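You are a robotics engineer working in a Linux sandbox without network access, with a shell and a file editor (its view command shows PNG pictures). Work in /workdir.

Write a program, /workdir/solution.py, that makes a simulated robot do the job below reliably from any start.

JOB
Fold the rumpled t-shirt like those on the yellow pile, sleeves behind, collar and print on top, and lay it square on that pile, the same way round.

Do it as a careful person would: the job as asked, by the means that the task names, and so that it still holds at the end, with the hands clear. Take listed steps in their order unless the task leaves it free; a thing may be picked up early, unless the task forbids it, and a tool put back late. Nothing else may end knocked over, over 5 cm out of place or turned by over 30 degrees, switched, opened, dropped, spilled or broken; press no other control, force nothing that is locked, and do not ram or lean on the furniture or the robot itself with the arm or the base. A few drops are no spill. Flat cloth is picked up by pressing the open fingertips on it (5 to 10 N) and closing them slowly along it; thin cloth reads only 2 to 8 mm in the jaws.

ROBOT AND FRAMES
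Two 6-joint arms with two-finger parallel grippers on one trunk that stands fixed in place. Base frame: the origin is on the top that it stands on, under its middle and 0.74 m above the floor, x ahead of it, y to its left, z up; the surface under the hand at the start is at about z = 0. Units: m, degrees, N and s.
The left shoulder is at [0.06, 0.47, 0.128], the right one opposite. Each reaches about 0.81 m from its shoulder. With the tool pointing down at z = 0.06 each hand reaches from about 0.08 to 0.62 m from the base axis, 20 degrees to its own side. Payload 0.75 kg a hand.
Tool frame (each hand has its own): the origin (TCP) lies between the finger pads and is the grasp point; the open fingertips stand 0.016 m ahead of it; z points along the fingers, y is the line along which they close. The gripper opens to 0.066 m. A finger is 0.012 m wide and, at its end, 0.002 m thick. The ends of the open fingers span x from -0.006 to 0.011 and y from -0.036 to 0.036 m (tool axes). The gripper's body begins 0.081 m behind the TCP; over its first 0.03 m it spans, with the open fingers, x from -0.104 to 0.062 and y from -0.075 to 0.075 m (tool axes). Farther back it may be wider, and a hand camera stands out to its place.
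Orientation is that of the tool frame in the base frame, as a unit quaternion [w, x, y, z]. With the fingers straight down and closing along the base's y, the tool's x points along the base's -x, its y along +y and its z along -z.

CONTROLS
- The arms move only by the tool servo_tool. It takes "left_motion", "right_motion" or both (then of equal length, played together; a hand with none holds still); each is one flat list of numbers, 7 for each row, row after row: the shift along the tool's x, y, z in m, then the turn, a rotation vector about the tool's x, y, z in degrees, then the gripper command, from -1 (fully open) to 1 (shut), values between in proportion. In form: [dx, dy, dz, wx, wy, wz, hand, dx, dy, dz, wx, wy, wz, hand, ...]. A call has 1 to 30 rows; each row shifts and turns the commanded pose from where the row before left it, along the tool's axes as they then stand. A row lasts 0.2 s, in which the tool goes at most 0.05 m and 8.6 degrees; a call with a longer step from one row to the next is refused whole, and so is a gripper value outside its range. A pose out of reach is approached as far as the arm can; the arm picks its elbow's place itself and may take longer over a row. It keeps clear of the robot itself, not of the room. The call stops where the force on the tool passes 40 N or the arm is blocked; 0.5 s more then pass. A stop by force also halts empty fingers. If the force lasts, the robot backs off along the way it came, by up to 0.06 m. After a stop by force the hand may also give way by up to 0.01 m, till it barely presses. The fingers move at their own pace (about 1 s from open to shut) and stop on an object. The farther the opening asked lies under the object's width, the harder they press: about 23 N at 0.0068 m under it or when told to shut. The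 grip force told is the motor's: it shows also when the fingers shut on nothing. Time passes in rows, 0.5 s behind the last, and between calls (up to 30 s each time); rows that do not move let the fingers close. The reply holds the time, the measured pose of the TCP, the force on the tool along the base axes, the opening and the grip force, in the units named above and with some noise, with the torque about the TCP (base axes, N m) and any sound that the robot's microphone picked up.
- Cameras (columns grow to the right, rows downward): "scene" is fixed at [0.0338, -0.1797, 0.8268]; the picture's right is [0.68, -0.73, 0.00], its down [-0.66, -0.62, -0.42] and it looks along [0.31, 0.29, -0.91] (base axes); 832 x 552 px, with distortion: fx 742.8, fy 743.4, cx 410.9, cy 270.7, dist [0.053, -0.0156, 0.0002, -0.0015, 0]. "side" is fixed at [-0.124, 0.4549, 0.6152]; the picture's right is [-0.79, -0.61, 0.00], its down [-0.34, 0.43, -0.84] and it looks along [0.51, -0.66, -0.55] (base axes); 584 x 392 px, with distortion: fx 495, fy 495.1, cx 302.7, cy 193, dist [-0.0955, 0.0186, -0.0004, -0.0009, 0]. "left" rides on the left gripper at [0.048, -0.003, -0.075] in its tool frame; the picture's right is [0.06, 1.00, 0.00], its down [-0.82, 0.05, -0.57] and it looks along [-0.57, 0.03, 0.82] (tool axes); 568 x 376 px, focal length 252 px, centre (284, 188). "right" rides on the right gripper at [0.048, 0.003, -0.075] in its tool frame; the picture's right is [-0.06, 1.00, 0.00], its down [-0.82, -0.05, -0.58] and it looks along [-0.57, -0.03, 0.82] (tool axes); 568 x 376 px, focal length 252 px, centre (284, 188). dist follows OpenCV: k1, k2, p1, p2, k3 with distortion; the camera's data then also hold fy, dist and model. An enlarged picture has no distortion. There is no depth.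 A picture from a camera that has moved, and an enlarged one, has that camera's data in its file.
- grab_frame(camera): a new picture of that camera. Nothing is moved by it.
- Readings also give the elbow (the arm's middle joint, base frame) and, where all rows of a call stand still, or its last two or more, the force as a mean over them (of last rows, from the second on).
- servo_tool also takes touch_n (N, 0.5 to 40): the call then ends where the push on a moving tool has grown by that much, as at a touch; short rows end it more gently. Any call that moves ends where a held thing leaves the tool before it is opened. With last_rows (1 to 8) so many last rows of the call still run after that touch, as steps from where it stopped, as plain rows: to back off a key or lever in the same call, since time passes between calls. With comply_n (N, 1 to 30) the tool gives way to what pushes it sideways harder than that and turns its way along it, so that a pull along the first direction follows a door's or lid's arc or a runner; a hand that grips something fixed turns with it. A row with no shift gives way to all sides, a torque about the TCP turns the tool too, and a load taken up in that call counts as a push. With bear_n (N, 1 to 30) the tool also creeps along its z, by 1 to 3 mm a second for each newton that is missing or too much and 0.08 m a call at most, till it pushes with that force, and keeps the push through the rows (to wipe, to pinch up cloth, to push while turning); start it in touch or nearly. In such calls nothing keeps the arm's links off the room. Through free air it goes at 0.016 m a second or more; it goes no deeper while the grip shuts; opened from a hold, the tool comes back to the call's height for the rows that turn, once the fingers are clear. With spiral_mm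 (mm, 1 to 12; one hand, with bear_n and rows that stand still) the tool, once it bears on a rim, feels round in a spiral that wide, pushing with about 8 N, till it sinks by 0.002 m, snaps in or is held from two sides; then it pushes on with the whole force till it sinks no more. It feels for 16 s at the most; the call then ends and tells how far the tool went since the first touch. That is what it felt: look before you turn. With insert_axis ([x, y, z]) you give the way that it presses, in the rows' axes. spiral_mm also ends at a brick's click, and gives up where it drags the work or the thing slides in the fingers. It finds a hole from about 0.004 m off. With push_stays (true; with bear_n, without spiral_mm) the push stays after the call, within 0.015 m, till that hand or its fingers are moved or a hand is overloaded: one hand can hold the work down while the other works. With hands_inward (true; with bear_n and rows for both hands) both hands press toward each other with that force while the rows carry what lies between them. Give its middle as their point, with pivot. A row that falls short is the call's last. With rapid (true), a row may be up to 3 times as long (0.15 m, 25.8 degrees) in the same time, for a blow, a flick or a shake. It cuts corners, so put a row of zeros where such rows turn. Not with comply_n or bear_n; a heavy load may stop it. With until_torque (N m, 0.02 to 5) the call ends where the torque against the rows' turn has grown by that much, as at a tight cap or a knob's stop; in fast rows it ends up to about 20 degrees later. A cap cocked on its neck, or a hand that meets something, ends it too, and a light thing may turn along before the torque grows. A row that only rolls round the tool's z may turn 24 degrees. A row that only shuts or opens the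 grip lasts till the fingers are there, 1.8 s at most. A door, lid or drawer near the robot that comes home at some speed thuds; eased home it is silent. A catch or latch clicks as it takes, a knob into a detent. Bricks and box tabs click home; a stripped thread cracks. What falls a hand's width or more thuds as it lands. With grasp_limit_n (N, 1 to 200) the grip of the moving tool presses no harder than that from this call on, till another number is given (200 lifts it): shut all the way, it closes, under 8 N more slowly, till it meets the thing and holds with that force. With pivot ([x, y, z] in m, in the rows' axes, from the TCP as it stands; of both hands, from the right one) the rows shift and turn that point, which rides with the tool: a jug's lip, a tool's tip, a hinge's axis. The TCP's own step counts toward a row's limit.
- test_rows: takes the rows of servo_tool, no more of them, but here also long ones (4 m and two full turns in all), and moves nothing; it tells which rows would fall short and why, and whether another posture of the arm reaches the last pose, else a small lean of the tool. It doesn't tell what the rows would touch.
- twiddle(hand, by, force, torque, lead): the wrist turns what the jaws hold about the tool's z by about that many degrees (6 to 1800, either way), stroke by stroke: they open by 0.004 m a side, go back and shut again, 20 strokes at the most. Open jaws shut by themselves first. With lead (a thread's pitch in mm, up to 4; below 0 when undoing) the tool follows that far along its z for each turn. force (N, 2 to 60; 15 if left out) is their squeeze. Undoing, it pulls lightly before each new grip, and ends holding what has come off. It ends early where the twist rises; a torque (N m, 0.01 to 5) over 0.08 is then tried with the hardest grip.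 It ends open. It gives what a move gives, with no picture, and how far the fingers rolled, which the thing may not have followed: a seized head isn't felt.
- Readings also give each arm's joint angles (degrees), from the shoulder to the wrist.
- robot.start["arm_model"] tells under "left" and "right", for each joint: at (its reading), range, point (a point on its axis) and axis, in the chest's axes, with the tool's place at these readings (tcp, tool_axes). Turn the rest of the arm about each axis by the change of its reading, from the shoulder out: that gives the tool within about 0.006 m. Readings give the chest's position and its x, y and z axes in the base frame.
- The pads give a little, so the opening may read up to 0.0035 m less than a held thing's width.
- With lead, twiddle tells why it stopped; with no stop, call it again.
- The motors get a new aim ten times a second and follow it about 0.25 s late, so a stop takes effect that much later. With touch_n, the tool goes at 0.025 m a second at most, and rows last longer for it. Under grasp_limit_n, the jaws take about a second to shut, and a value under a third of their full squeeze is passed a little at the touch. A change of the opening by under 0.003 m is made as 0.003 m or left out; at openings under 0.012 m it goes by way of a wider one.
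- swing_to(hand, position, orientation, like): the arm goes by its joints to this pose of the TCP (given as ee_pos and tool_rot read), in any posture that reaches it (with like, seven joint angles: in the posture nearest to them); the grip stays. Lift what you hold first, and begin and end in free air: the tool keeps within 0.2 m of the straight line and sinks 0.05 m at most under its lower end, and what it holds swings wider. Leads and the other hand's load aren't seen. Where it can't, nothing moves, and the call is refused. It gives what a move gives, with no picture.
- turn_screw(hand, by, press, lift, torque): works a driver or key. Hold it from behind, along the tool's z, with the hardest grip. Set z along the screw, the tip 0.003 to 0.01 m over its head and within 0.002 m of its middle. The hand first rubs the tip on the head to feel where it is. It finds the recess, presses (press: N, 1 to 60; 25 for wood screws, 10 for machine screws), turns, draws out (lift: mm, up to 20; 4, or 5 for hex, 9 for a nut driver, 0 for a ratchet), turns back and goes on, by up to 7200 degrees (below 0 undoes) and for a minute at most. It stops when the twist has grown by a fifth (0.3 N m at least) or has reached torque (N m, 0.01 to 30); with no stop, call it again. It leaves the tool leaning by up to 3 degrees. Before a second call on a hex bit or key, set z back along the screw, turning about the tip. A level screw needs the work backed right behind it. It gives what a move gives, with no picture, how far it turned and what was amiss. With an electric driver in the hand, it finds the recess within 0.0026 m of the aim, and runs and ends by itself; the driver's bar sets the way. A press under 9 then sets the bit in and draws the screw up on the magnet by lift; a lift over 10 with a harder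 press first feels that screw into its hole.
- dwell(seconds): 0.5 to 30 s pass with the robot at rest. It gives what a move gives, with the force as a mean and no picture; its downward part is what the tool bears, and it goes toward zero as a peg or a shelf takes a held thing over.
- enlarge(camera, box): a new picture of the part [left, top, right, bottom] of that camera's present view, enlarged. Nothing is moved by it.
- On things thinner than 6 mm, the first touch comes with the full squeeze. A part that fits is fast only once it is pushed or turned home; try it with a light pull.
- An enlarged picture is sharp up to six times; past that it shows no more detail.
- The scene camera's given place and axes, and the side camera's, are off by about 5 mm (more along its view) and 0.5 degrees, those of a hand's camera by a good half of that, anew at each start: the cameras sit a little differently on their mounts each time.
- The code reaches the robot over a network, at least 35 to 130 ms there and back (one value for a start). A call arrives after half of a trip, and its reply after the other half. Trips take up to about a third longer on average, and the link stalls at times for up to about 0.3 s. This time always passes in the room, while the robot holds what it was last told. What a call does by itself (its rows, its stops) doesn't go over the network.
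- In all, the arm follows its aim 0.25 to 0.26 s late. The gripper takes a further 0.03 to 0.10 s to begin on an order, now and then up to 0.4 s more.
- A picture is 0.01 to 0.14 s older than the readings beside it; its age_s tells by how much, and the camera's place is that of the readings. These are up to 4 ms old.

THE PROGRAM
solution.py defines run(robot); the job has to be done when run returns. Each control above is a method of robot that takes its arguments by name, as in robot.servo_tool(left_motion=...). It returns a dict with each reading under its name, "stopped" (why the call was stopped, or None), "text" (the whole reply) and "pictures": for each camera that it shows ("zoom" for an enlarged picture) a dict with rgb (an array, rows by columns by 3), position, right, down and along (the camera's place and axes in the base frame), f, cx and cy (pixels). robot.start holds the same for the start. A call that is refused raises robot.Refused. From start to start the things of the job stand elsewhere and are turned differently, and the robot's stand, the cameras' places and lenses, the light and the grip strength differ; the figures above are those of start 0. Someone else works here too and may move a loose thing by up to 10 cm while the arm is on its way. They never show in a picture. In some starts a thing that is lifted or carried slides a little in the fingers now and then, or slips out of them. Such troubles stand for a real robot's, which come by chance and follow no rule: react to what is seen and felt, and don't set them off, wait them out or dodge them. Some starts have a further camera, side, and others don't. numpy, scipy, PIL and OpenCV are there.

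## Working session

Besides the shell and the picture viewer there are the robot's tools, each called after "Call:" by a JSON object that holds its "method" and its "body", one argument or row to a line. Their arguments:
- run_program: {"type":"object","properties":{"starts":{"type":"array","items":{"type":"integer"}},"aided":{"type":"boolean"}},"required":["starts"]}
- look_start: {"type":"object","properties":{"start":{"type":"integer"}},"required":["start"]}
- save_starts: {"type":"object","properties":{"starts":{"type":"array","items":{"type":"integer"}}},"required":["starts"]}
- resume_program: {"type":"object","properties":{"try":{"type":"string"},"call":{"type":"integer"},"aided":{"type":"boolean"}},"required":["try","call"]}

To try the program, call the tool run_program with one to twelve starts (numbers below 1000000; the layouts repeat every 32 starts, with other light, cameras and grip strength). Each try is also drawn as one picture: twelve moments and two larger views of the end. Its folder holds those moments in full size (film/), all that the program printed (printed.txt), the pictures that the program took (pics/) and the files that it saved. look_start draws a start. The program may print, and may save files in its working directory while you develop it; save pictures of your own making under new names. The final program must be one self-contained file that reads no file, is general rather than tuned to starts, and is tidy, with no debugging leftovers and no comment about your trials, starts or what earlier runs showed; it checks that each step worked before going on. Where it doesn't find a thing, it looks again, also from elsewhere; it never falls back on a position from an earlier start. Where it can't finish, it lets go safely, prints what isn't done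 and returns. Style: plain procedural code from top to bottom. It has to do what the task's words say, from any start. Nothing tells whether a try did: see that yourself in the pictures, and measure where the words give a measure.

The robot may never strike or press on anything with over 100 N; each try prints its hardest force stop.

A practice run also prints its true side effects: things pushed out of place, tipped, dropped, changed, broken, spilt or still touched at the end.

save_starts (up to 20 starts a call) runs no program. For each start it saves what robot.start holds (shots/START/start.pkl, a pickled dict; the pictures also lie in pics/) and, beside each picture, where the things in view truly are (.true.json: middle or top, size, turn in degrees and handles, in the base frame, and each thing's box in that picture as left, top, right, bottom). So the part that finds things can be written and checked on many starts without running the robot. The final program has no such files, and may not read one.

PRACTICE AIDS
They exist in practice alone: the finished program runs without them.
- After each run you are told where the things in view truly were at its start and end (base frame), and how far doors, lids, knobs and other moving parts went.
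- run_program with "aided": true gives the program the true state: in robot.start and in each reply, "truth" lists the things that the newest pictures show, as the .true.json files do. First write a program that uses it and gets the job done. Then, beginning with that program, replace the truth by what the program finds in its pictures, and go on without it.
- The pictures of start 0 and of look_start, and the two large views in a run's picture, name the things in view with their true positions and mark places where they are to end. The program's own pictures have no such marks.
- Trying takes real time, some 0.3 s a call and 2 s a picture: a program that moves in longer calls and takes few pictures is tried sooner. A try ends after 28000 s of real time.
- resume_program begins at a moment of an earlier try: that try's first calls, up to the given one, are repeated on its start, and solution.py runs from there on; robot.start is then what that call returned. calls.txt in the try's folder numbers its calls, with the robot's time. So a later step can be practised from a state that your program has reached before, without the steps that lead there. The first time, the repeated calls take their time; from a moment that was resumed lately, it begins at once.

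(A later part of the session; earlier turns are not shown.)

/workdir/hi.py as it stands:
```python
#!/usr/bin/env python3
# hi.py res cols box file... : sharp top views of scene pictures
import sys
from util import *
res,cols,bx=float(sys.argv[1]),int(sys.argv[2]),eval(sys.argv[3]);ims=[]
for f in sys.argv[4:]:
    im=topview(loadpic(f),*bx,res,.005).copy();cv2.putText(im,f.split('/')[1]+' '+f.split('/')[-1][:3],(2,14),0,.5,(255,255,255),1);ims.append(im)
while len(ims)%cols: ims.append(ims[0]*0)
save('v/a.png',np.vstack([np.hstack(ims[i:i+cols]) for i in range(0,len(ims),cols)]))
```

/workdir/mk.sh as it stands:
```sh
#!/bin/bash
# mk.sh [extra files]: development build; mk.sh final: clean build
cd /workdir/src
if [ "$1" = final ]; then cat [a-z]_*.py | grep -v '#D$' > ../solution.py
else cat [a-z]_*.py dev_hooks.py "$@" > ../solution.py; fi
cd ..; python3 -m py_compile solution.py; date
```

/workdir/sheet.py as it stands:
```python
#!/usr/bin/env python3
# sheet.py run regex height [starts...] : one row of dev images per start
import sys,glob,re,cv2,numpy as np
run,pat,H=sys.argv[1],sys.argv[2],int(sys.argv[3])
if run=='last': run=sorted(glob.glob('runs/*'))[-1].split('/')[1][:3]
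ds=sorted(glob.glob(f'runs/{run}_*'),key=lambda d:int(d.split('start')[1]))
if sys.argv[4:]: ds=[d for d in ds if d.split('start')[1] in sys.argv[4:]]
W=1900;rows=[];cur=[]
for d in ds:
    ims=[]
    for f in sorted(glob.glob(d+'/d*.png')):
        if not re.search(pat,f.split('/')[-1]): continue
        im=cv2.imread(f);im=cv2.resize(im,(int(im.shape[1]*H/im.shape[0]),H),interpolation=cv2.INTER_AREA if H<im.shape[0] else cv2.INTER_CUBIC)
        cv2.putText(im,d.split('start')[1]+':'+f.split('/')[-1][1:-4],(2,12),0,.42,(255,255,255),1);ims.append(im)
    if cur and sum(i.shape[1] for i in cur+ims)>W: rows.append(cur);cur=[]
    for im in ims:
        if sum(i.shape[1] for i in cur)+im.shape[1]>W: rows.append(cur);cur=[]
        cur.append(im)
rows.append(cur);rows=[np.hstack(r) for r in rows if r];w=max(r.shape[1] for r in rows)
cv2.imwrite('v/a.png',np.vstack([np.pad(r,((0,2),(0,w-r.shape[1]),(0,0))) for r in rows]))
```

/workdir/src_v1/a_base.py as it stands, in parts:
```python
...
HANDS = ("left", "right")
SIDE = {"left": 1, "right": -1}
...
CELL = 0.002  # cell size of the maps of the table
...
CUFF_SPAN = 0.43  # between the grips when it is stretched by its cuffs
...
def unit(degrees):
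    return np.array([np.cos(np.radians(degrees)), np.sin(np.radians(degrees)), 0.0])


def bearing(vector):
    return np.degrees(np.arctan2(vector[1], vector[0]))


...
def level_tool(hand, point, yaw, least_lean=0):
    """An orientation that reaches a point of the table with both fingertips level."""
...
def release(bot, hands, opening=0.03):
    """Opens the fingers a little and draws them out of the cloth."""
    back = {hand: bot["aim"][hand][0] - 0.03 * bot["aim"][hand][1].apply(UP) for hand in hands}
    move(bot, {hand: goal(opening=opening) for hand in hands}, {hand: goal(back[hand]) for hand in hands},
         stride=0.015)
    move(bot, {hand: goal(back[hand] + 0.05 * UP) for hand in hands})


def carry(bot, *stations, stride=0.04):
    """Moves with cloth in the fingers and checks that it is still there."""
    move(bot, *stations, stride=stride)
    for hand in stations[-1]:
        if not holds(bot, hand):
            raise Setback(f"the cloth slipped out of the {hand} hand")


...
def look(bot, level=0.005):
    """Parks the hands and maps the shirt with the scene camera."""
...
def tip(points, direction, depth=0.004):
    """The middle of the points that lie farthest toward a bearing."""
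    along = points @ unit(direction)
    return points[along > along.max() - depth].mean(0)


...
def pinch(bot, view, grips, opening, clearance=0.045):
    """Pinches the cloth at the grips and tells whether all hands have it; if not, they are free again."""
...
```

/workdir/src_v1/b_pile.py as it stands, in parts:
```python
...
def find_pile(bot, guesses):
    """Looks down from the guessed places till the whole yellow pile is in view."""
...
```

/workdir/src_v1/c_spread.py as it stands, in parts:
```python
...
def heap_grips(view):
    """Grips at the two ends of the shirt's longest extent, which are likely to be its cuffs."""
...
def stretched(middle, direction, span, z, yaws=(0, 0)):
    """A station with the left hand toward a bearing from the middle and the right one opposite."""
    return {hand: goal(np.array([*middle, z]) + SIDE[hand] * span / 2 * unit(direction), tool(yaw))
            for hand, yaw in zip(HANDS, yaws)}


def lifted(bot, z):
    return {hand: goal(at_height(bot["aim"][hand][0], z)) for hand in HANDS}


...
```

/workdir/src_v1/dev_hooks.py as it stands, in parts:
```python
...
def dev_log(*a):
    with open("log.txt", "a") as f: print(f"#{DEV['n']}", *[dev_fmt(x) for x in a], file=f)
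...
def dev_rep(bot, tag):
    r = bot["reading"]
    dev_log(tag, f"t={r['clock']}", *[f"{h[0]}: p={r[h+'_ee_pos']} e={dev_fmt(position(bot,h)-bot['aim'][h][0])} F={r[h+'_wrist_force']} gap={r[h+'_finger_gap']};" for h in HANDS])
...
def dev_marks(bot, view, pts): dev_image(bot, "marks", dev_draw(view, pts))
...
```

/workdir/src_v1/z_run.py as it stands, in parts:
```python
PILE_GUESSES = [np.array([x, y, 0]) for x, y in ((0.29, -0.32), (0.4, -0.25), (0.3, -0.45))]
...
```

Call:
{"method": "run_program", "body": {
  "starts": [1,14,22,7,45,3],
  "aided": true
}}

```text
start 1: the program ran to its end; ended at 69 s after 45 calls; force stops 0; side effects: none; picture: runs/027_start1/film.png
truly, at the start (base frame, m): yellow t-shirt middle [0.313, 0.096, 0.023], its own corners (two of the hem, then the upper outer ends) [[0.404, 0.09, 0.002], [0.353, 0.166, 0.015], [0.285, 0.197, 0.011], [0.318, -0.011, 0.001]], the middle of its top edge [0.22, 0.159, 0.015], 24% lying open; folded yellow t-shirt middle [0.303, -0.315, 0.051], turned -90.0 degrees; folded yellow t-shirt middle [0.303, -0.321, 0.03], turned -89.0 degrees; folded white t-shirt middle [0.323, 0.507, 0.071], turned -91.0 degrees; folded yellow t-shirt middle [0.308, -0.316, 0.01], turned -91.0 degrees; folded white t-shirt middle [0.324, 0.504, 0.05], turned -90.0 degrees; folded white t-shirt middle [0.322, 0.499, 0.03], turned -89.0 degrees; folded white t-shirt middle [0.328, 0.505, 0.01], turned -91.0 degrees
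truly, at the end (base frame, m): yellow t-shirt middle [0.225, -0.017, 0.011], its own corners (two of the hem, then the upper outer ends) [[0.397, 0.019, 0.007], [0.338, -0.127, 0.012], [0.281, -0.186, 0.007], [0.164, 0.208, 0.004]], the middle of its top edge [0.131, -0.03, 0.003], 52% lying open; folded white t-shirt middle [0.323, 0.507, 0.071], turned -91.0 degrees; folded white t-shirt middle [0.324, 0.504, 0.05], turned -90.0 degrees; folded yellow t-shirt middle [0.303, -0.315, 0.051], turned -90.0 degrees; folded white t-shirt middle [0.322, 0.499, 0.03], turned -89.0 degrees; folded yellow t-shirt middle [0.303, -0.321, 0.03], turned -89.0 degrees; folded white t-shirt middle [0.328, 0.505, 0.01], turned -91.0 degrees; folded yellow t-shirt middle [0.308, -0.316, 0.01], turned -91.0 degrees; caddy cross wall middle [0.455, -0.713, 0.037], turned 0.0 degrees; marker plate middle [0.335, -0.74, 0.008], turned -90.0 degrees; caddy cross wall middle [0.455, -0.751, 0.037], turned 0.0 degrees; pink memo block middle [0.245, -0.78, 0.039], turned -90.0 degrees; cross wall holder middle [0.455, -0.77, 0.008], turned -90.0 degrees

start 14: the program ran to its end; ended at 82 s after 46 calls; force stops 0; side effects: none; picture: runs/027_start14/film.png
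truly, at the start (base frame, m): yellow t-shirt middle [0.321, 0.13, 0.023], its own corners (two of the hem, then the upper outer ends) [[0.412, 0.133, 0.002], [0.353, 0.204, 0.015], [0.282, 0.227, 0.011], [0.336, 0.024, 0.001]], the middle of its top edge [0.221, 0.183, 0.015], 24% lying open; folded white t-shirt middle [0.323, 0.507, 0.071], turned -91.0 degrees; folded white t-shirt middle [0.324, 0.504, 0.05], turned -90.0 degrees; folded white t-shirt middle [0.322, 0.499, 0.03], turned -89.0 degrees; folded white t-shirt middle [0.328, 0.505, 0.01], turned -91.0 degrees; folded yellow t-shirt middle [0.303, -0.315, 0.051], turned -90.0 degrees; folded yellow t-shirt middle [0.303, -0.321, 0.03], turned -89.0 degrees; folded yellow t-shirt middle [0.308, -0.316, 0.01], turned -91.0 degrees
truly, at the end (base frame, m): yellow t-shirt middle [0.239, 0.043, 0.009], its own corners (two of the hem, then the upper outer ends) [[0.454, 0.076, 0.003], [0.289, -0.047, 0.002], [0.226, -0.123, 0.012], [0.222, 0.253, 0.005]], the middle of its top edge [0.108, 0.064, 0.002], 68% lying open; folded white t-shirt middle [0.323, 0.507, 0.071], turned -91.0 degrees; folded white t-shirt middle [0.324, 0.504, 0.05], turned -90.0 degrees; folded yellow t-shirt middle [0.303, -0.315, 0.051], turned -90.0 degrees; folded white t-shirt middle [0.322, 0.499, 0.03], turned -89.0 degrees; folded yellow t-shirt middle [0.303, -0.321, 0.03], turned -89.0 degrees; folded white t-shirt middle [0.328, 0.505, 0.01], turned -91.0 degrees; folded yellow t-shirt middle [0.308, -0.316, 0.01], turned -91.0 degrees; caddy cross wall middle [0.455, -0.713, 0.037], turned 0.0 degrees; marker plate middle [0.335, -0.74, 0.008], turned -90.0 degrees; caddy cross wall middle [0.455, -0.751, 0.037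], turned 0.0 degrees; cross wall holder middle [0.455, -0.77, 0.008], turned -90.0 degrees

start 22: the program ran to its end; ended at 88 s after 56 calls; force stops 0; side effects: none; picture: runs/027_start22/film.png
truly, at the start (base frame, m): yellow t-shirt middle [0.291, 0.158, 0.023], its own corners (two of the hem, then the upper outer ends) [[0.364, 0.212, 0.002], [0.276, 0.238, 0.015], [0.204, 0.217, 0.011], [0.364, 0.079, 0.001]], the middle of its top edge [0.179, 0.146, 0.015], 24% lying open; caddy cross wall middle [0.405, -0.663, 0.037], turned 0.0 degrees; caddy cross wall middle [0.405, -0.701, 0.037], turned 0.0 degrees; folded yellow t-shirt middle [0.253, -0.265, 0.051], turned -90.0 degrees; folded yellow t-shirt middle [0.253, -0.271, 0.03], turned -89.0 degrees; folded yellow t-shirt middle [0.258, -0.266, 0.01], turned -91.0 degrees; marker plate middle [0.285, -0.69, 0.008], turned -90.0 degrees; cross wall holder middle [0.405, -0.72, 0.008], turned -90.0 degrees; folded white t-shirt middle [0.273, 0.557, 0.071], turned -91.0 degrees; folded white t-shirt middle [0.274, 0.554, 0.05], turned -90.0 degrees; folded white t-shirt middle [0.272, 0.549, 0.03], turned -89.0 degrees; folded white t-shirt middle [0.278, 0.555, 0.01], turned -91.0 degrees
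truly, at the end (base frame, m): yellow t-shirt middle [0.307, 0.04, 0.005], its own corners (two of the hem, then the upper outer ends) [[0.433, 0.234, 0.009], [0.538, 0.001, 0.013], [0.348, -0.066, 0.019], [0.139, 0.192, 0.007]], the middle of its top edge [0.15, -0.045, 0.011], 87% lying open; folded white t-shirt middle [0.273, 0.557, 0.071], turned -91.0 degrees; folded white t-shirt middle [0.274, 0.554, 0.05], turned -90.0 degrees; folded yellow t-shirt middle [0.253, -0.265, 0.051], turned -90.0 degrees; folded white t-shirt middle [0.272, 0.549, 0.03], turned -89.0 degrees; folded yellow t-shirt middle [0.253, -0.271, 0.03], turned -89.0 degrees; folded white t-shirt middle [0.278, 0.555, 0.01], turned -91.0 degrees; folded yellow t-shirt middle [0.258, -0.266, 0.01], turned -91.0 degrees; caddy cross wall middle [0.405, -0.663, 0.037], turned 0.0 degrees; caddy cross wall middle [0.405, -0.701, 0.037], turned 0.0 degrees; marker plate middle [0.285, -0.69, 0.008], turned -90.0 degrees; cross wall holder middle [0.405, -0.72, 0.008], turned -90.0 degrees

start 7: the program ran to its end; ended at 101 s after 70 calls; force stops 0; side effects: none; picture: runs/027_start7/film.png
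truly, at the start (base frame, m): yellow t-shirt middle [0.313, 0.035, 0.023], its own corners (two of the hem, then the upper outer ends) [[0.403, 0.046, 0.002], [0.339, 0.111, 0.015], [0.266, 0.128, 0.011], [0.338, -0.07, 0.001]], the middle of its top edge [0.21, 0.079, 0.015], 24% lying open; folded white t-shirt middle [0.273, 0.507, 0.071], turned -91.0 degrees; folded yellow t-shirt middle [0.253, -0.315, 0.051], turned -90.0 degrees; folded white t-shirt middle [0.274, 0.504, 0.05], turned -90.0 degrees; folded yellow t-shirt middle [0.253, -0.321, 0.03], turned -89.0 degrees; folded white t-shirt middle [0.272, 0.499, 0.03], turned -89.0 degrees; folded yellow t-shirt middle [0.258, -0.316, 0.01], turned -91.0 degrees; caddy cross wall middle [0.405, -0.713, 0.037], turned 0.0 degrees; folded white t-shirt middle [0.278, 0.505, 0.01], turned -91.0 degrees; caddy cross wall middle [0.405, -0.751, 0.037], turned 0.0 degrees; marker plate middle [0.285, -0.74, 0.008], turned -90.0 degrees; cross wall holder middle [0.405, -0.77, 0.008], turned -90.0 degrees; pink memo block middle [0.195, -0.78, 0.039], turned -90.0 degrees
truly, at the end (base frame, m): yellow t-shirt middle [0.304, 0.041, 0.005], its own corners (two of the hem, then the upper outer ends) [[0.415, 0.248, 0.012], [0.472, 0.04, 0.002], [0.342, -0.173, 0.009], [0.138, 0.182, 0.008]], the middle of its top edge [0.151, -0.056, 0.009], 90% lying open; folded white t-shirt middle [0.273, 0.507, 0.071], turned -91.0 degrees; folded white t-shirt middle [0.274, 0.504, 0.05], turned -90.0 degrees; folded white t-shirt middle [0.272, 0.499, 0.03], turned -89.0 degrees; folded yellow t-shirt middle [0.253, -0.315, 0.051], turned -90.0 degrees; folded yellow t-shirt middle [0.253, -0.321, 0.03], turned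 -89.0 degrees; folded white t-shirt middle [0.278, 0.505, 0.01], turned -91.0 degrees; folded yellow t-shirt middle [0.258, -0.316, 0.01], turned -91.0 degrees; caddy cross wall middle [0.405, -0.713, 0.037], turned 0.0 degrees; caddy cross wall middle [0.405, -0.751, 0.037], turned 0.0 degrees; marker plate middle [0.285, -0.74, 0.008], turned -90.0 degrees; cross wall holder middle [0.405, -0.77, 0.008], turned -90.0 degrees; pink memo block middle [0.195, -0.78, 0.039], turned -90.0 degrees

start 45: the program ran to its end; ended at 72 s after 46 calls; force stops 0; side effects: none; picture: runs/027_start45/film.png
truly, at the start (base frame, m): yellow t-shirt middle [0.321, 0.117, 0.023], its own corners (two of the hem, then the upper outer ends) [[0.394, 0.172, 0.002], [0.306, 0.197, 0.015], [0.234, 0.175, 0.011], [0.394, 0.039, 0.001]], the middle of its top edge [0.209, 0.105, 0.015], 24% lying open; folded yellow t-shirt middle [0.303, -0.315, 0.051], turned -90.0 degrees; folded yellow t-shirt middle [0.303, -0.321, 0.03], turned -89.0 degrees; folded yellow t-shirt middle [0.308, -0.315, 0.01], turned -91.0 degrees; folded white t-shirt middle [0.323, 0.507, 0.071], turned -91.0 degrees; folded white t-shirt middle [0.323, 0.504, 0.05], turned -90.0 degrees; folded white t-shirt middle [0.322, 0.499, 0.03], turned -89.0 degrees; folded white t-shirt middle [0.327, 0.506, 0.01], turned -91.0 degrees
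truly, at the end (base frame, m): yellow t-shirt middle [0.304, 0.046, 0.006], its own corners (two of the hem, then the upper outer ends) [[0.439, 0.227, 0.02], [0.521, -0.006, 0.002], [0.34, -0.056, 0.019], [0.143, 0.201, 0.011]], the middle of its top edge [0.136, -0.031, 0.006], 84% lying open; folded white t-shirt middle [0.323, 0.507, 0.071], turned -91.0 degrees; folded white t-shirt middle [0.323, 0.504, 0.05], turned -90.0 degrees; folded yellow t-shirt middle [0.303, -0.315, 0.051], turned -90.0 degrees; folded white t-shirt middle [0.322, 0.499, 0.03], turned -89.0 degrees; folded yellow t-shirt middle [0.303, -0.321, 0.03], turned -89.0 degrees; folded white t-shirt middle [0.327, 0.506, 0.01], turned -91.0 degrees; folded yellow t-shirt middle [0.308, -0.315, 0.01], turned -91.0 degrees; caddy cross wall middle [0.455, -0.713, 0.037], turned 0.0 degrees; marker plate middle [0.335, -0.74, 0.008], turned -90.0 degrees; caddy cross wall middle [0.455, -0.751, 0.037], turned 0.0 degrees

start 3: the program ran to its end; ended at 74 s after 45 calls; force stops 0; side effects: none; picture: runs/027_start3/film.png
truly, at the start (base frame, m): yellow t-shirt middle [0.351, 0.094, 0.023], its own corners (two of the hem, then the upper outer ends) [[0.442, 0.082, 0.002], [0.396, 0.161, 0.015], [0.329, 0.196, 0.011], [0.35, -0.014, 0.001]], the middle of its top edge [0.262, 0.162, 0.015], 24% lying open; folded yellow t-shirt middle [0.303, -0.315, 0.051], turned -90.0 degrees; folded yellow t-shirt middle [0.303, -0.321, 0.03], turned -89.0 degrees; folded yellow t-shirt middle [0.308, -0.316, 0.01], turned -91.0 degrees; folded white t-shirt middle [0.323, 0.507, 0.071], turned -91.0 degrees; folded white t-shirt middle [0.324, 0.504, 0.05], turned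 -90.0 degrees; folded white t-shirt middle [0.322, 0.499, 0.03], turned -89.0 degrees; folded white t-shirt middle [0.328, 0.505, 0.01], turned -91.0 degrees
truly, at the end (base frame, m): yellow t-shirt middle [0.246, 0.102, 0.01], its own corners (two of the hem, then the upper outer ends) [[0.265, 0.31, 0.002], [0.449, 0.098, 0.012], [0.231, -0.111, 0.001], [0.187, 0.255, 0.01]], the middle of its top edge [0.234, 0.045, 0.019], 61% lying open; folded white t-shirt middle [0.323, 0.507, 0.071], turned -91.0 degrees; folded white t-shirt middle [0.324, 0.504, 0.05], turned -90.0 degrees; folded yellow t-shirt middle [0.303, -0.315, 0.051], turned -90.0 degrees; folded white t-shirt middle [0.322, 0.499, 0.03], turned -89.0 degrees; folded yellow t-shirt middle [0.303, -0.321, 0.03], turned -89.0 degrees; folded white t-shirt middle [0.328, 0.505, 0.01], turned -91.0 degrees; folded yellow t-shirt middle [0.308, -0.316, 0.01], turned -91.0 degrees; caddy cross wall middle [0.455, -0.713, 0.037], turned 0.0 degrees; marker plate middle [0.335, -0.74, 0.008], turned -90.0 degrees; caddy cross wall middle [0.455, -0.751, 0.037], turned 0.0 degrees; cross wall holder middle [0.455, -0.77, 0.008], turned -90.0 degrees
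```

```bash
cd /workdir; grep -hE "variant|collar" runs/027_*/log.txt | tr '\n' ';'; F=""; for d in runs/027_*; do F="$F $(ls $d/pics/*scene.png | tail -3)"; done; ./hi.py 0.0026 9 '(0.08,0.62,-0.19,0.36)' $F
```

```text
#0 variant 1;#29 collar 0.0055 [0.433, 0.1525, 0.0] -82.0000;#0 variant 0;#29 collar 0.0059 [0.3018, 0.1452, 0.0] -96.0000;#0 variant 0;#30 collar 0.0045 [0.3464, 0.1092, 0.0] -88.0000;#41 collar 0.0053 [0.4281, 0.1133, 0.0] -86.0000;#0 variant 2;#30 collar 0.0051 [0.3372, 0.1357, 0.0] -98.0000;#0 variant 1;#32 collar 0.0046 [0.4604, 0.0394, 0.0] -62.0000;#0 variant 2;#30 collar 0.0026 [0.428, 0.1551, 0.0] -72.0000;#44 collar 0.0027 [0.4204, 0.1462, 0.0] -72.0000;#56 collar 0.0028 [0.4173, 0.14, 0.0] -70.0000;
```

View /workdir/v/a.png

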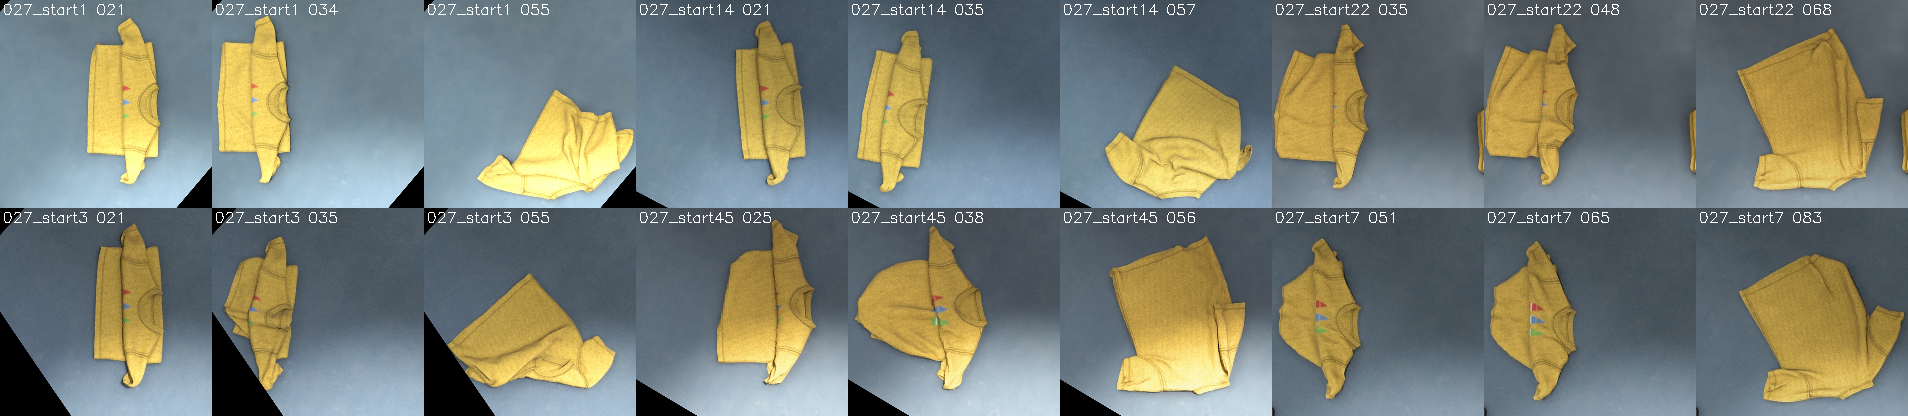

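```bash
cd /workdir; cat > src/exp1.txt <<'EOF'

def sleeve_grips(view, attempt):
    cloth = view["cloth"]
    axis = bearing(tip(cloth, 0, 0.01) - tip(cloth, 180, 0.01))
    grips = {}
    for hand in HANDS:
        outward = axis + 90 - 90 * SIDE[hand]
        inside = (cloth @ unit(outward)).max() - cloth @ unit(outward)
        free = next(d for d in np.arange(0.02, 0.2, 0.002) if d > 0.085 or np.ptp(cloth[np.abs(inside - d) < CELL] @ unit(axis - 90)) > 0.1)
        edge = tip(cloth[np.abs(inside - free + 0.018) < 0.004], axis - 90, 0.002)
        point = edge + (0.001 + 0.003 * attempt) * unit(axis + 90)
        grips[hand] = (point, level_tool(hand, point, axis + 15 * SIDE[hand]))
    return grips


def work(bot):
    variant = int(bot["reading"]["left_ee_pos"][0] * 1e3) % 3
    dev_log("variant", variant)
    bot["pile"] = find_pile(bot, PILE_GUESSES)
    for _ in range(5):
        view = look(bot, 0.012)
        if pinch(bot, view, heap_grips(view), 0.05, clearance=0.06):
            break
    back = [(-0.10, 0.13), (-0.10, 0.08), (-0.06, 0.045), (0.0, 0.03), (0.02, 0.03)]
    carry(bot, lifted(bot, 0.1),
          stretched((0.33, 0.05), 110, 0.3, 0.26, (15, 25)),
          stretched((0.34, 0.04), 120, CUFF_SPAN, 0.31, (20, 30)),
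          stretched((0.35, 0.09), 150, 0.41, 0.33, (35, 45)),
          stretched((0.35, 0.12), 165, 0.40, 0.30, (45, 50)),
          stretched((0.355, 0.02), 178, 0.40, 0.20, (45, 50)),
          *[stretched((0.36, y), 180, 0.40, z, (45, 45)) for y, z in back])
    release(bot, HANDS)
    for attempt in range(4):
        view = look(bot, 0.008)
        grips = sleeve_grips(view, attempt)
        dev_marks(bot, view, [g[0] for g in grips.values()])
        if pinch(bot, view, grips, 0.028):
            break
    lane = max(0.03, bot["pile"]["middle"][1] + 0.37)
    span = np.linalg.norm(grips["left"][0] - grips["right"][0]) + (0.0, 0.01, 0.02)[variant]
    dev_log("span", span)
    mid = (bot["aim"]["left"][0] + bot["aim"]["right"][0])[:2] / 2
    carry(bot, lifted(bot, 0.08), stretched(mid + [0, 0.03], 10, span, 0.25), stretched((0.38, lane), 35, span, 0.37, (35, 35)),
          stretched((0.48, lane), 90, span, 0.38, (85, 85)),
          *[stretched((x, lane), 90, span, z, (85, 85)) for x, z in ((0.57, 0.38), (0.565, 0.34), (0.53, 0.28), (0.43, 0.18), (0.30, 0.08), (0.21, 0.035), (0.17, 0.028))])
    dev_rep(bot, "laid")
    release(bot, HANDS, 0.022)
    look(bot)
EOF
./mk.sh exp1.txt
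```

```text
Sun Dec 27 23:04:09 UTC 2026
```

Call:
{"method": "run_program", "body": {
  "starts": [1,14,22,7,45,3],
  "aided": true
}}

```text
start 1: the program ran to its end; ended at 100 s after 73 calls; force stops 0; side effects: none; picture: runs/028_start1/film.png
truly, at the start (base frame, m): yellow t-shirt middle [0.313, 0.096, 0.023], its own corners (two of the hem, then the upper outer ends) [[0.404, 0.09, 0.002], [0.353, 0.166, 0.015], [0.285, 0.197, 0.011], [0.318, -0.011, 0.001]], the middle of its top edge [0.22, 0.159, 0.015], 24% lying open; folded yellow t-shirt middle [0.303, -0.315, 0.051], turned -90.0 degrees; folded yellow t-shirt middle [0.303, -0.321, 0.03], turned -89.0 degrees; folded white t-shirt middle [0.323, 0.507, 0.071], turned -91.0 degrees; folded yellow t-shirt middle [0.308, -0.316, 0.01], turned -91.0 degrees; folded white t-shirt middle [0.324, 0.504, 0.05], turned -90.0 degrees; folded white t-shirt middle [0.322, 0.499, 0.03], turned -89.0 degrees; folded white t-shirt middle [0.328, 0.505, 0.01], turned -91.0 degrees
truly, at the end (base frame, m): yellow t-shirt middle [0.356, 0.011, 0.009], its own corners (two of the hem, then the upper outer ends) [[0.505, 0.127, 0.01], [0.224, 0.109, 0.002], [0.147, 0.002, 0.011], [0.548, 0.045, 0.001]], the middle of its top edge [0.352, -0.064, 0.004], 51% lying open; folded white t-shirt middle [0.323, 0.507, 0.071], turned -91.0 degrees; folded white t-shirt middle [0.324, 0.504, 0.05], turned -90.0 degrees; folded yellow t-shirt middle [0.303, -0.315, 0.051], turned -90.0 degrees; folded white t-shirt middle [0.322, 0.499, 0.03], turned -89.0 degrees; folded yellow t-shirt middle [0.303, -0.321, 0.03], turned -89.0 degrees; folded white t-shirt middle [0.328, 0.505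, 0.01], turned -91.0 degrees; folded yellow t-shirt middle [0.308, -0.316, 0.01], turned -91.0 degrees; caddy cross wall middle [0.455, -0.713, 0.037], turned 0.0 degrees; marker plate middle [0.335, -0.74, 0.008], turned -90.0 degrees; caddy cross wall middle [0.455, -0.751, 0.037], turned 0.0 degrees; pink memo block middle [0.245, -0.78, 0.039], turned -90.0 degrees; cross wall holder middle [0.455, -0.77, 0.008], turned -90.0 degrees

start 14: the program ran to its end; ended at 73 s after 44 calls; force stops 0; side effects: none; picture: runs/028_start14/film.png
truly, at the start (base frame, m): yellow t-shirt middle [0.321, 0.13, 0.023], its own corners (two of the hem, then the upper outer ends) [[0.412, 0.133, 0.002], [0.353, 0.204, 0.015], [0.282, 0.227, 0.011], [0.336, 0.024, 0.001]], the middle of its top edge [0.221, 0.183, 0.015], 24% lying open; folded white t-shirt middle [0.323, 0.507, 0.071], turned -91.0 degrees; folded white t-shirt middle [0.324, 0.504, 0.05], turned -90.0 degrees; folded white t-shirt middle [0.322, 0.499, 0.03], turned -89.0 degrees; folded white t-shirt middle [0.328, 0.505, 0.01], turned -91.0 degrees; folded yellow t-shirt middle [0.303, -0.315, 0.051], turned -90.0 degrees; folded yellow t-shirt middle [0.303, -0.321, 0.03], turned -89.0 degrees; folded yellow t-shirt middle [0.308, -0.316, 0.01], turned -91.0 degrees
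truly, at the end (base frame, m): yellow t-shirt middle [0.269, 0.024, 0.006], its own corners (two of the hem, then the upper outer ends) [[0.462, 0.159, 0.002], [0.43, -0.136, 0.002], [0.185, -0.174, 0.016], [0.187, 0.223, 0.003]], the middle of its top edge [0.255, 0.021, 0.007], 75% lying open; folded white t-shirt middle [0.323, 0.507, 0.071], turned -91.0 degrees; folded white t-shirt middle [0.324, 0.504, 0.05], turned -90.0 degrees; folded yellow t-shirt middle [0.303, -0.315, 0.051], turned -90.0 degrees; folded white t-shirt middle [0.322, 0.499, 0.03], turned -89.0 degrees; folded yellow t-shirt middle [0.303, -0.321, 0.03], turned -89.0 degrees; folded white t-shirt middle [0.328, 0.505, 0.01], turned -91.0 degrees; folded yellow t-shirt middle [0.308, -0.316, 0.01], turned -91.0 degrees; caddy cross wall middle [0.455, -0.713, 0.037], turned 0.0 degrees; marker plate middle [0.335, -0.74, 0.008], turned -90.0 degrees; caddy cross wall middle [0.455, -0.751, 0.037], turned 0.0 degrees; cross wall holder middle [0.455, -0.77, 0.008], turned -90.0 degrees

start 22: the program ran to its end; ended at 60 s after 34 calls; force stops 0; side effects: none; picture: runs/028_start22/film.png
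truly, at the start (base frame, m): yellow t-shirt middle [0.291, 0.158, 0.023], its own corners (two of the hem, then the upper outer ends) [[0.364, 0.212, 0.002], [0.276, 0.238, 0.015], [0.204, 0.217, 0.011], [0.364, 0.079, 0.001]], the middle of its top edge [0.179, 0.146, 0.015], 24% lying open; caddy cross wall middle [0.405, -0.663, 0.037], turned 0.0 degrees; caddy cross wall middle [0.405, -0.701, 0.037], turned 0.0 degrees; folded yellow t-shirt middle [0.253, -0.265, 0.051], turned -90.0 degrees; folded yellow t-shirt middle [0.253, -0.271, 0.03], turned -89.0 degrees; folded yellow t-shirt middle [0.258, -0.266, 0.01], turned -91.0 degrees; marker plate middle [0.285, -0.69, 0.008], turned -90.0 degrees; cross wall holder middle [0.405, -0.72, 0.008], turned -90.0 degrees; folded white t-shirt middle [0.273, 0.557, 0.071], turned -91.0 degrees; folded white t-shirt middle [0.274, 0.554, 0.05], turned -90.0 degrees; folded white t-shirt middle [0.272, 0.549, 0.03], turned -89.0 degrees; folded white t-shirt middle [0.278, 0.555, 0.01], turned -91.0 degrees
truly, at the end (base frame, m): yellow t-shirt middle [0.279, 0.094, 0.007], its own corners (two of the hem, then the upper outer ends) [[0.422, 0.285, 0.002], [0.491, 0.001, 0.01], [0.216, -0.137, 0.01], [0.197, 0.28, 0.005]], the middle of its top edge [0.237, 0.07, 0.011], 79% lying open; folded white t-shirt middle [0.273, 0.557, 0.071], turned -91.0 degrees; folded white t-shirt middle [0.274, 0.554, 0.05], turned -90.0 degrees; folded white t-shirt middle [0.272, 0.549, 0.03], turned -89.0 degrees; folded yellow t-shirt middle [0.253, -0.265, 0.051], turned -90.0 degrees; folded yellow t-shirt middle [0.253, -0.271, 0.03], turned -89.0 degrees; folded white t-shirt middle [0.278, 0.555, 0.01], turned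 -91.0 degrees; folded yellow t-shirt middle [0.258, -0.266, 0.01], turned -91.0 degrees; caddy cross wall middle [0.405, -0.663, 0.037], turned 0.0 degrees; caddy cross wall middle [0.405, -0.701, 0.037], turned 0.0 degrees; marker plate middle [0.285, -0.69, 0.008], turned -90.0 degrees; cross wall holder middle [0.405, -0.72, 0.008], turned -90.0 degrees

start 7: the program ran to its end; ended at 44 s after 33 calls; force stops 0; side effects: none; picture: runs/028_start7/film.png
truly, at the start (base frame, m): yellow t-shirt middle [0.313, 0.035, 0.023], its own corners (two of the hem, then the upper outer ends) [[0.403, 0.046, 0.002], [0.339, 0.111, 0.015], [0.266, 0.128, 0.011], [0.338, -0.07, 0.001]], the middle of its top edge [0.21, 0.079, 0.015], 24% lying open; folded white t-shirt middle [0.273, 0.507, 0.071], turned -91.0 degrees; folded yellow t-shirt middle [0.253, -0.315, 0.051], turned -90.0 degrees; folded white t-shirt middle [0.274, 0.504, 0.05], turned -90.0 degrees; folded yellow t-shirt middle [0.253, -0.321, 0.03], turned -89.0 degrees; folded white t-shirt middle [0.272, 0.499, 0.03], turned -89.0 degrees; folded yellow t-shirt middle [0.258, -0.316, 0.01], turned -91.0 degrees; caddy cross wall middle [0.405, -0.713, 0.037], turned 0.0 degrees; folded white t-shirt middle [0.278, 0.505, 0.01], turned -91.0 degrees; caddy cross wall middle [0.405, -0.751, 0.037], turned 0.0 degrees; marker plate middle [0.285, -0.74, 0.008], turned -90.0 degrees; cross wall holder middle [0.405, -0.77, 0.008], turned -90.0 degrees; pink memo block middle [0.195, -0.78, 0.039], turned -90.0 degrees
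truly, at the end (base frame, m): yellow t-shirt middle [0.342, 0.03, 0.009], its own corners (two of the hem, then the upper outer ends) [[0.498, 0.145, 0.002], [0.207, 0.155, 0.003], [0.138, 0.024, 0.002], [0.535, 0.028, 0.001]], the middle of its top edge [0.327, -0.054, 0.002], 55% lying open; folded yellow t-shirt middle [0.253, -0.315, 0.051], turned -90.0 degrees; folded yellow t-shirt middle [0.253, -0.321, 0.03], turned -89.0 degrees; folded yellow t-shirt middle [0.258, -0.316, 0.01], turned -91.0 degrees
Setback('a move ended early (out of reach)') pinch

start 45: the program ran to its end; ended at 106 s after 74 calls; force stops 0; side effects: none; picture: runs/028_start45/film.png
truly, at the start (base frame, m): yellow t-shirt middle [0.321, 0.117, 0.023], its own corners (two of the hem, then the upper outer ends) [[0.394, 0.172, 0.002], [0.306, 0.197, 0.015], [0.234, 0.175, 0.011], [0.394, 0.039, 0.001]], the middle of its top edge [0.209, 0.105, 0.015], 24% lying open; folded yellow t-shirt middle [0.303, -0.315, 0.051], turned -90.0 degrees; folded yellow t-shirt middle [0.303, -0.321, 0.03], turned -89.0 degrees; folded yellow t-shirt middle [0.308, -0.315, 0.01], turned -91.0 degrees; folded white t-shirt middle [0.323, 0.507, 0.071], turned -91.0 degrees; folded white t-shirt middle [0.323, 0.504, 0.05], turned -90.0 degrees; folded white t-shirt middle [0.322, 0.499, 0.03], turned -89.0 degrees; folded white t-shirt middle [0.327, 0.506, 0.01], turned -91.0 degrees
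truly, at the end (base frame, m): yellow t-shirt middle [0.341, 0.004, 0.009], its own corners (two of the hem, then the upper outer ends) [[0.477, 0.083, 0.002], [0.203, 0.14, 0.002], [0.146, -0.009, 0.011], [0.541, 0.016, 0.005]], the middle of its top edge [0.344, -0.105, 0.002], 59% lying open; folded white t-shirt middle [0.323, 0.507, 0.071], turned -91.0 degrees; folded white t-shirt middle [0.323, 0.504, 0.05], turned -90.0 degrees; folded yellow t-shirt middle [0.303, -0.315, 0.051], turned -90.0 degrees; folded white t-shirt middle [0.322, 0.499, 0.03], turned -89.0 degrees; folded yellow t-shirt middle [0.303, -0.321, 0.03], turned -89.0 degrees; folded white t-shirt middle [0.327, 0.506, 0.01], turned -91.0 degrees; folded yellow t-shirt middle [0.308, -0.315, 0.01], turned -91.0 degrees; caddy cross wall middle [0.455, -0.713, 0.037], turned 0.0 degrees; marker plate middle [0.335, -0.74, 0.008], turned -90.0 degrees; caddy cross wall middle [0.455, -0.751, 0.037], turned 0.0 degrees

start 3: the program ran to its end; ended at 99 s after 69 calls; force stops 0; side effects: none; picture: runs/028_start3/film.png
truly, at the start (base frame, m): yellow t-shirt middle [0.351, 0.094, 0.023], its own corners (two of the hem, then the upper outer ends) [[0.442, 0.082, 0.002], [0.396, 0.161, 0.015], [0.329, 0.196, 0.011], [0.35, -0.014, 0.001]], the middle of its top edge [0.262, 0.162, 0.015], 24% lying open; folded yellow t-shirt middle [0.303, -0.315, 0.051], turned -90.0 degrees; folded yellow t-shirt middle [0.303, -0.321, 0.03], turned -89.0 degrees; folded yellow t-shirt middle [0.308, -0.316, 0.01], turned -91.0 degrees; folded white t-shirt middle [0.323, 0.507, 0.071], turned -91.0 degrees; folded white t-shirt middle [0.324, 0.504, 0.05], turned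 -90.0 degrees; folded white t-shirt middle [0.322, 0.499, 0.03], turned -89.0 degrees; folded white t-shirt middle [0.328, 0.505, 0.01], turned -91.0 degrees
truly, at the end (base frame, m): yellow t-shirt middle [0.358, 0.016, 0.008], its own corners (two of the hem, then the upper outer ends) [[0.504, 0.114, 0.002], [0.222, 0.114, 0.002], [0.149, 0.03, 0.013], [0.554, 0.039, 0.001]], the middle of its top edge [0.344, -0.058, 0.012], 47% lying open; folded white t-shirt middle [0.323, 0.507, 0.071], turned -91.0 degrees; folded white t-shirt middle [0.324, 0.504, 0.05], turned -90.0 degrees; folded yellow t-shirt middle [0.303, -0.315, 0.051], turned -90.0 degrees; folded white t-shirt middle [0.322, 0.499, 0.03], turned -89.0 degrees; folded yellow t-shirt middle [0.303, -0.321, 0.03], turned -89.0 degrees; folded white t-shirt middle [0.328, 0.505, 0.01], turned -91.0 degrees; folded yellow t-shirt middle [0.308, -0.316, 0.01], turned -91.0 degrees; caddy cross wall middle [0.455, -0.713, 0.037], turned 0.0 degrees; marker plate middle [0.335, -0.74, 0.008], turned -90.0 degrees; caddy cross wall middle [0.455, -0.751, 0.037], turned 0.0 degrees; cross wall holder middle [0.455, -0.77, 0.008], turned -90.0 degrees
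```

```bash
cd /workdir; for d in runs/028_*; do echo $d $(grep -hE "variant|span" $d/log.txt) $(grep pinch $d/log.txt | sed 1d | grep -o 'gap=[0-9.]*'); done; ./sheet.py last marks 200; cp v/a.png v/b.png; F=""; for d in runs/028_*; do F="$F $(ls $d/pics/*scene.png | tail -1)"; done; ./hi.py 0.0018 6 '(0.08,0.58,-0.19,0.37)' $F; python3 -c "
import cv2,numpy as np
a,b=cv2.imread('v/a.png'),cv2.imread('v/b.png');w=max(a.shape[1],b.shape[1])
cv2.imwrite('v/a.png',np.vstack([np.pad(r,((0,0),(0,w-r.shape[1]),(0,0))) for r in (b,a)]))"
```

```text
runs/028_start1 #0 variant 1 #67 span 0.3424 gap=0.0 gap=0.0022 gap=0.0 gap=0.003 gap=0.0 gap=0.0037 gap=0.0 gap=0.0048
runs/028_start14 #0 variant 0 #38 span 0.3237 gap=0.0 gap=0.0023 gap=0.0015 gap=0.0027
runs/028_start22 #0 variant 0 #28 span 0.3279 gap=0.0014 gap=0.0019
runs/028_start3 #0 variant 2 #63 span 0.3456 gap=0.0 gap=0.0021 gap=0.0 gap=0.0024 gap=0.0 gap=0.0027 gap=0.0 gap=0.0027
runs/028_start45 #0 variant 1 #68 span 0.3434 gap=0.0 gap=0.0 gap=0.0 gap=0.0023 gap=0.0 gap=0.004 gap=0.0 gap=0.004
runs/028_start7 #0 variant 2 gap=0.0 gap=0.0025
```

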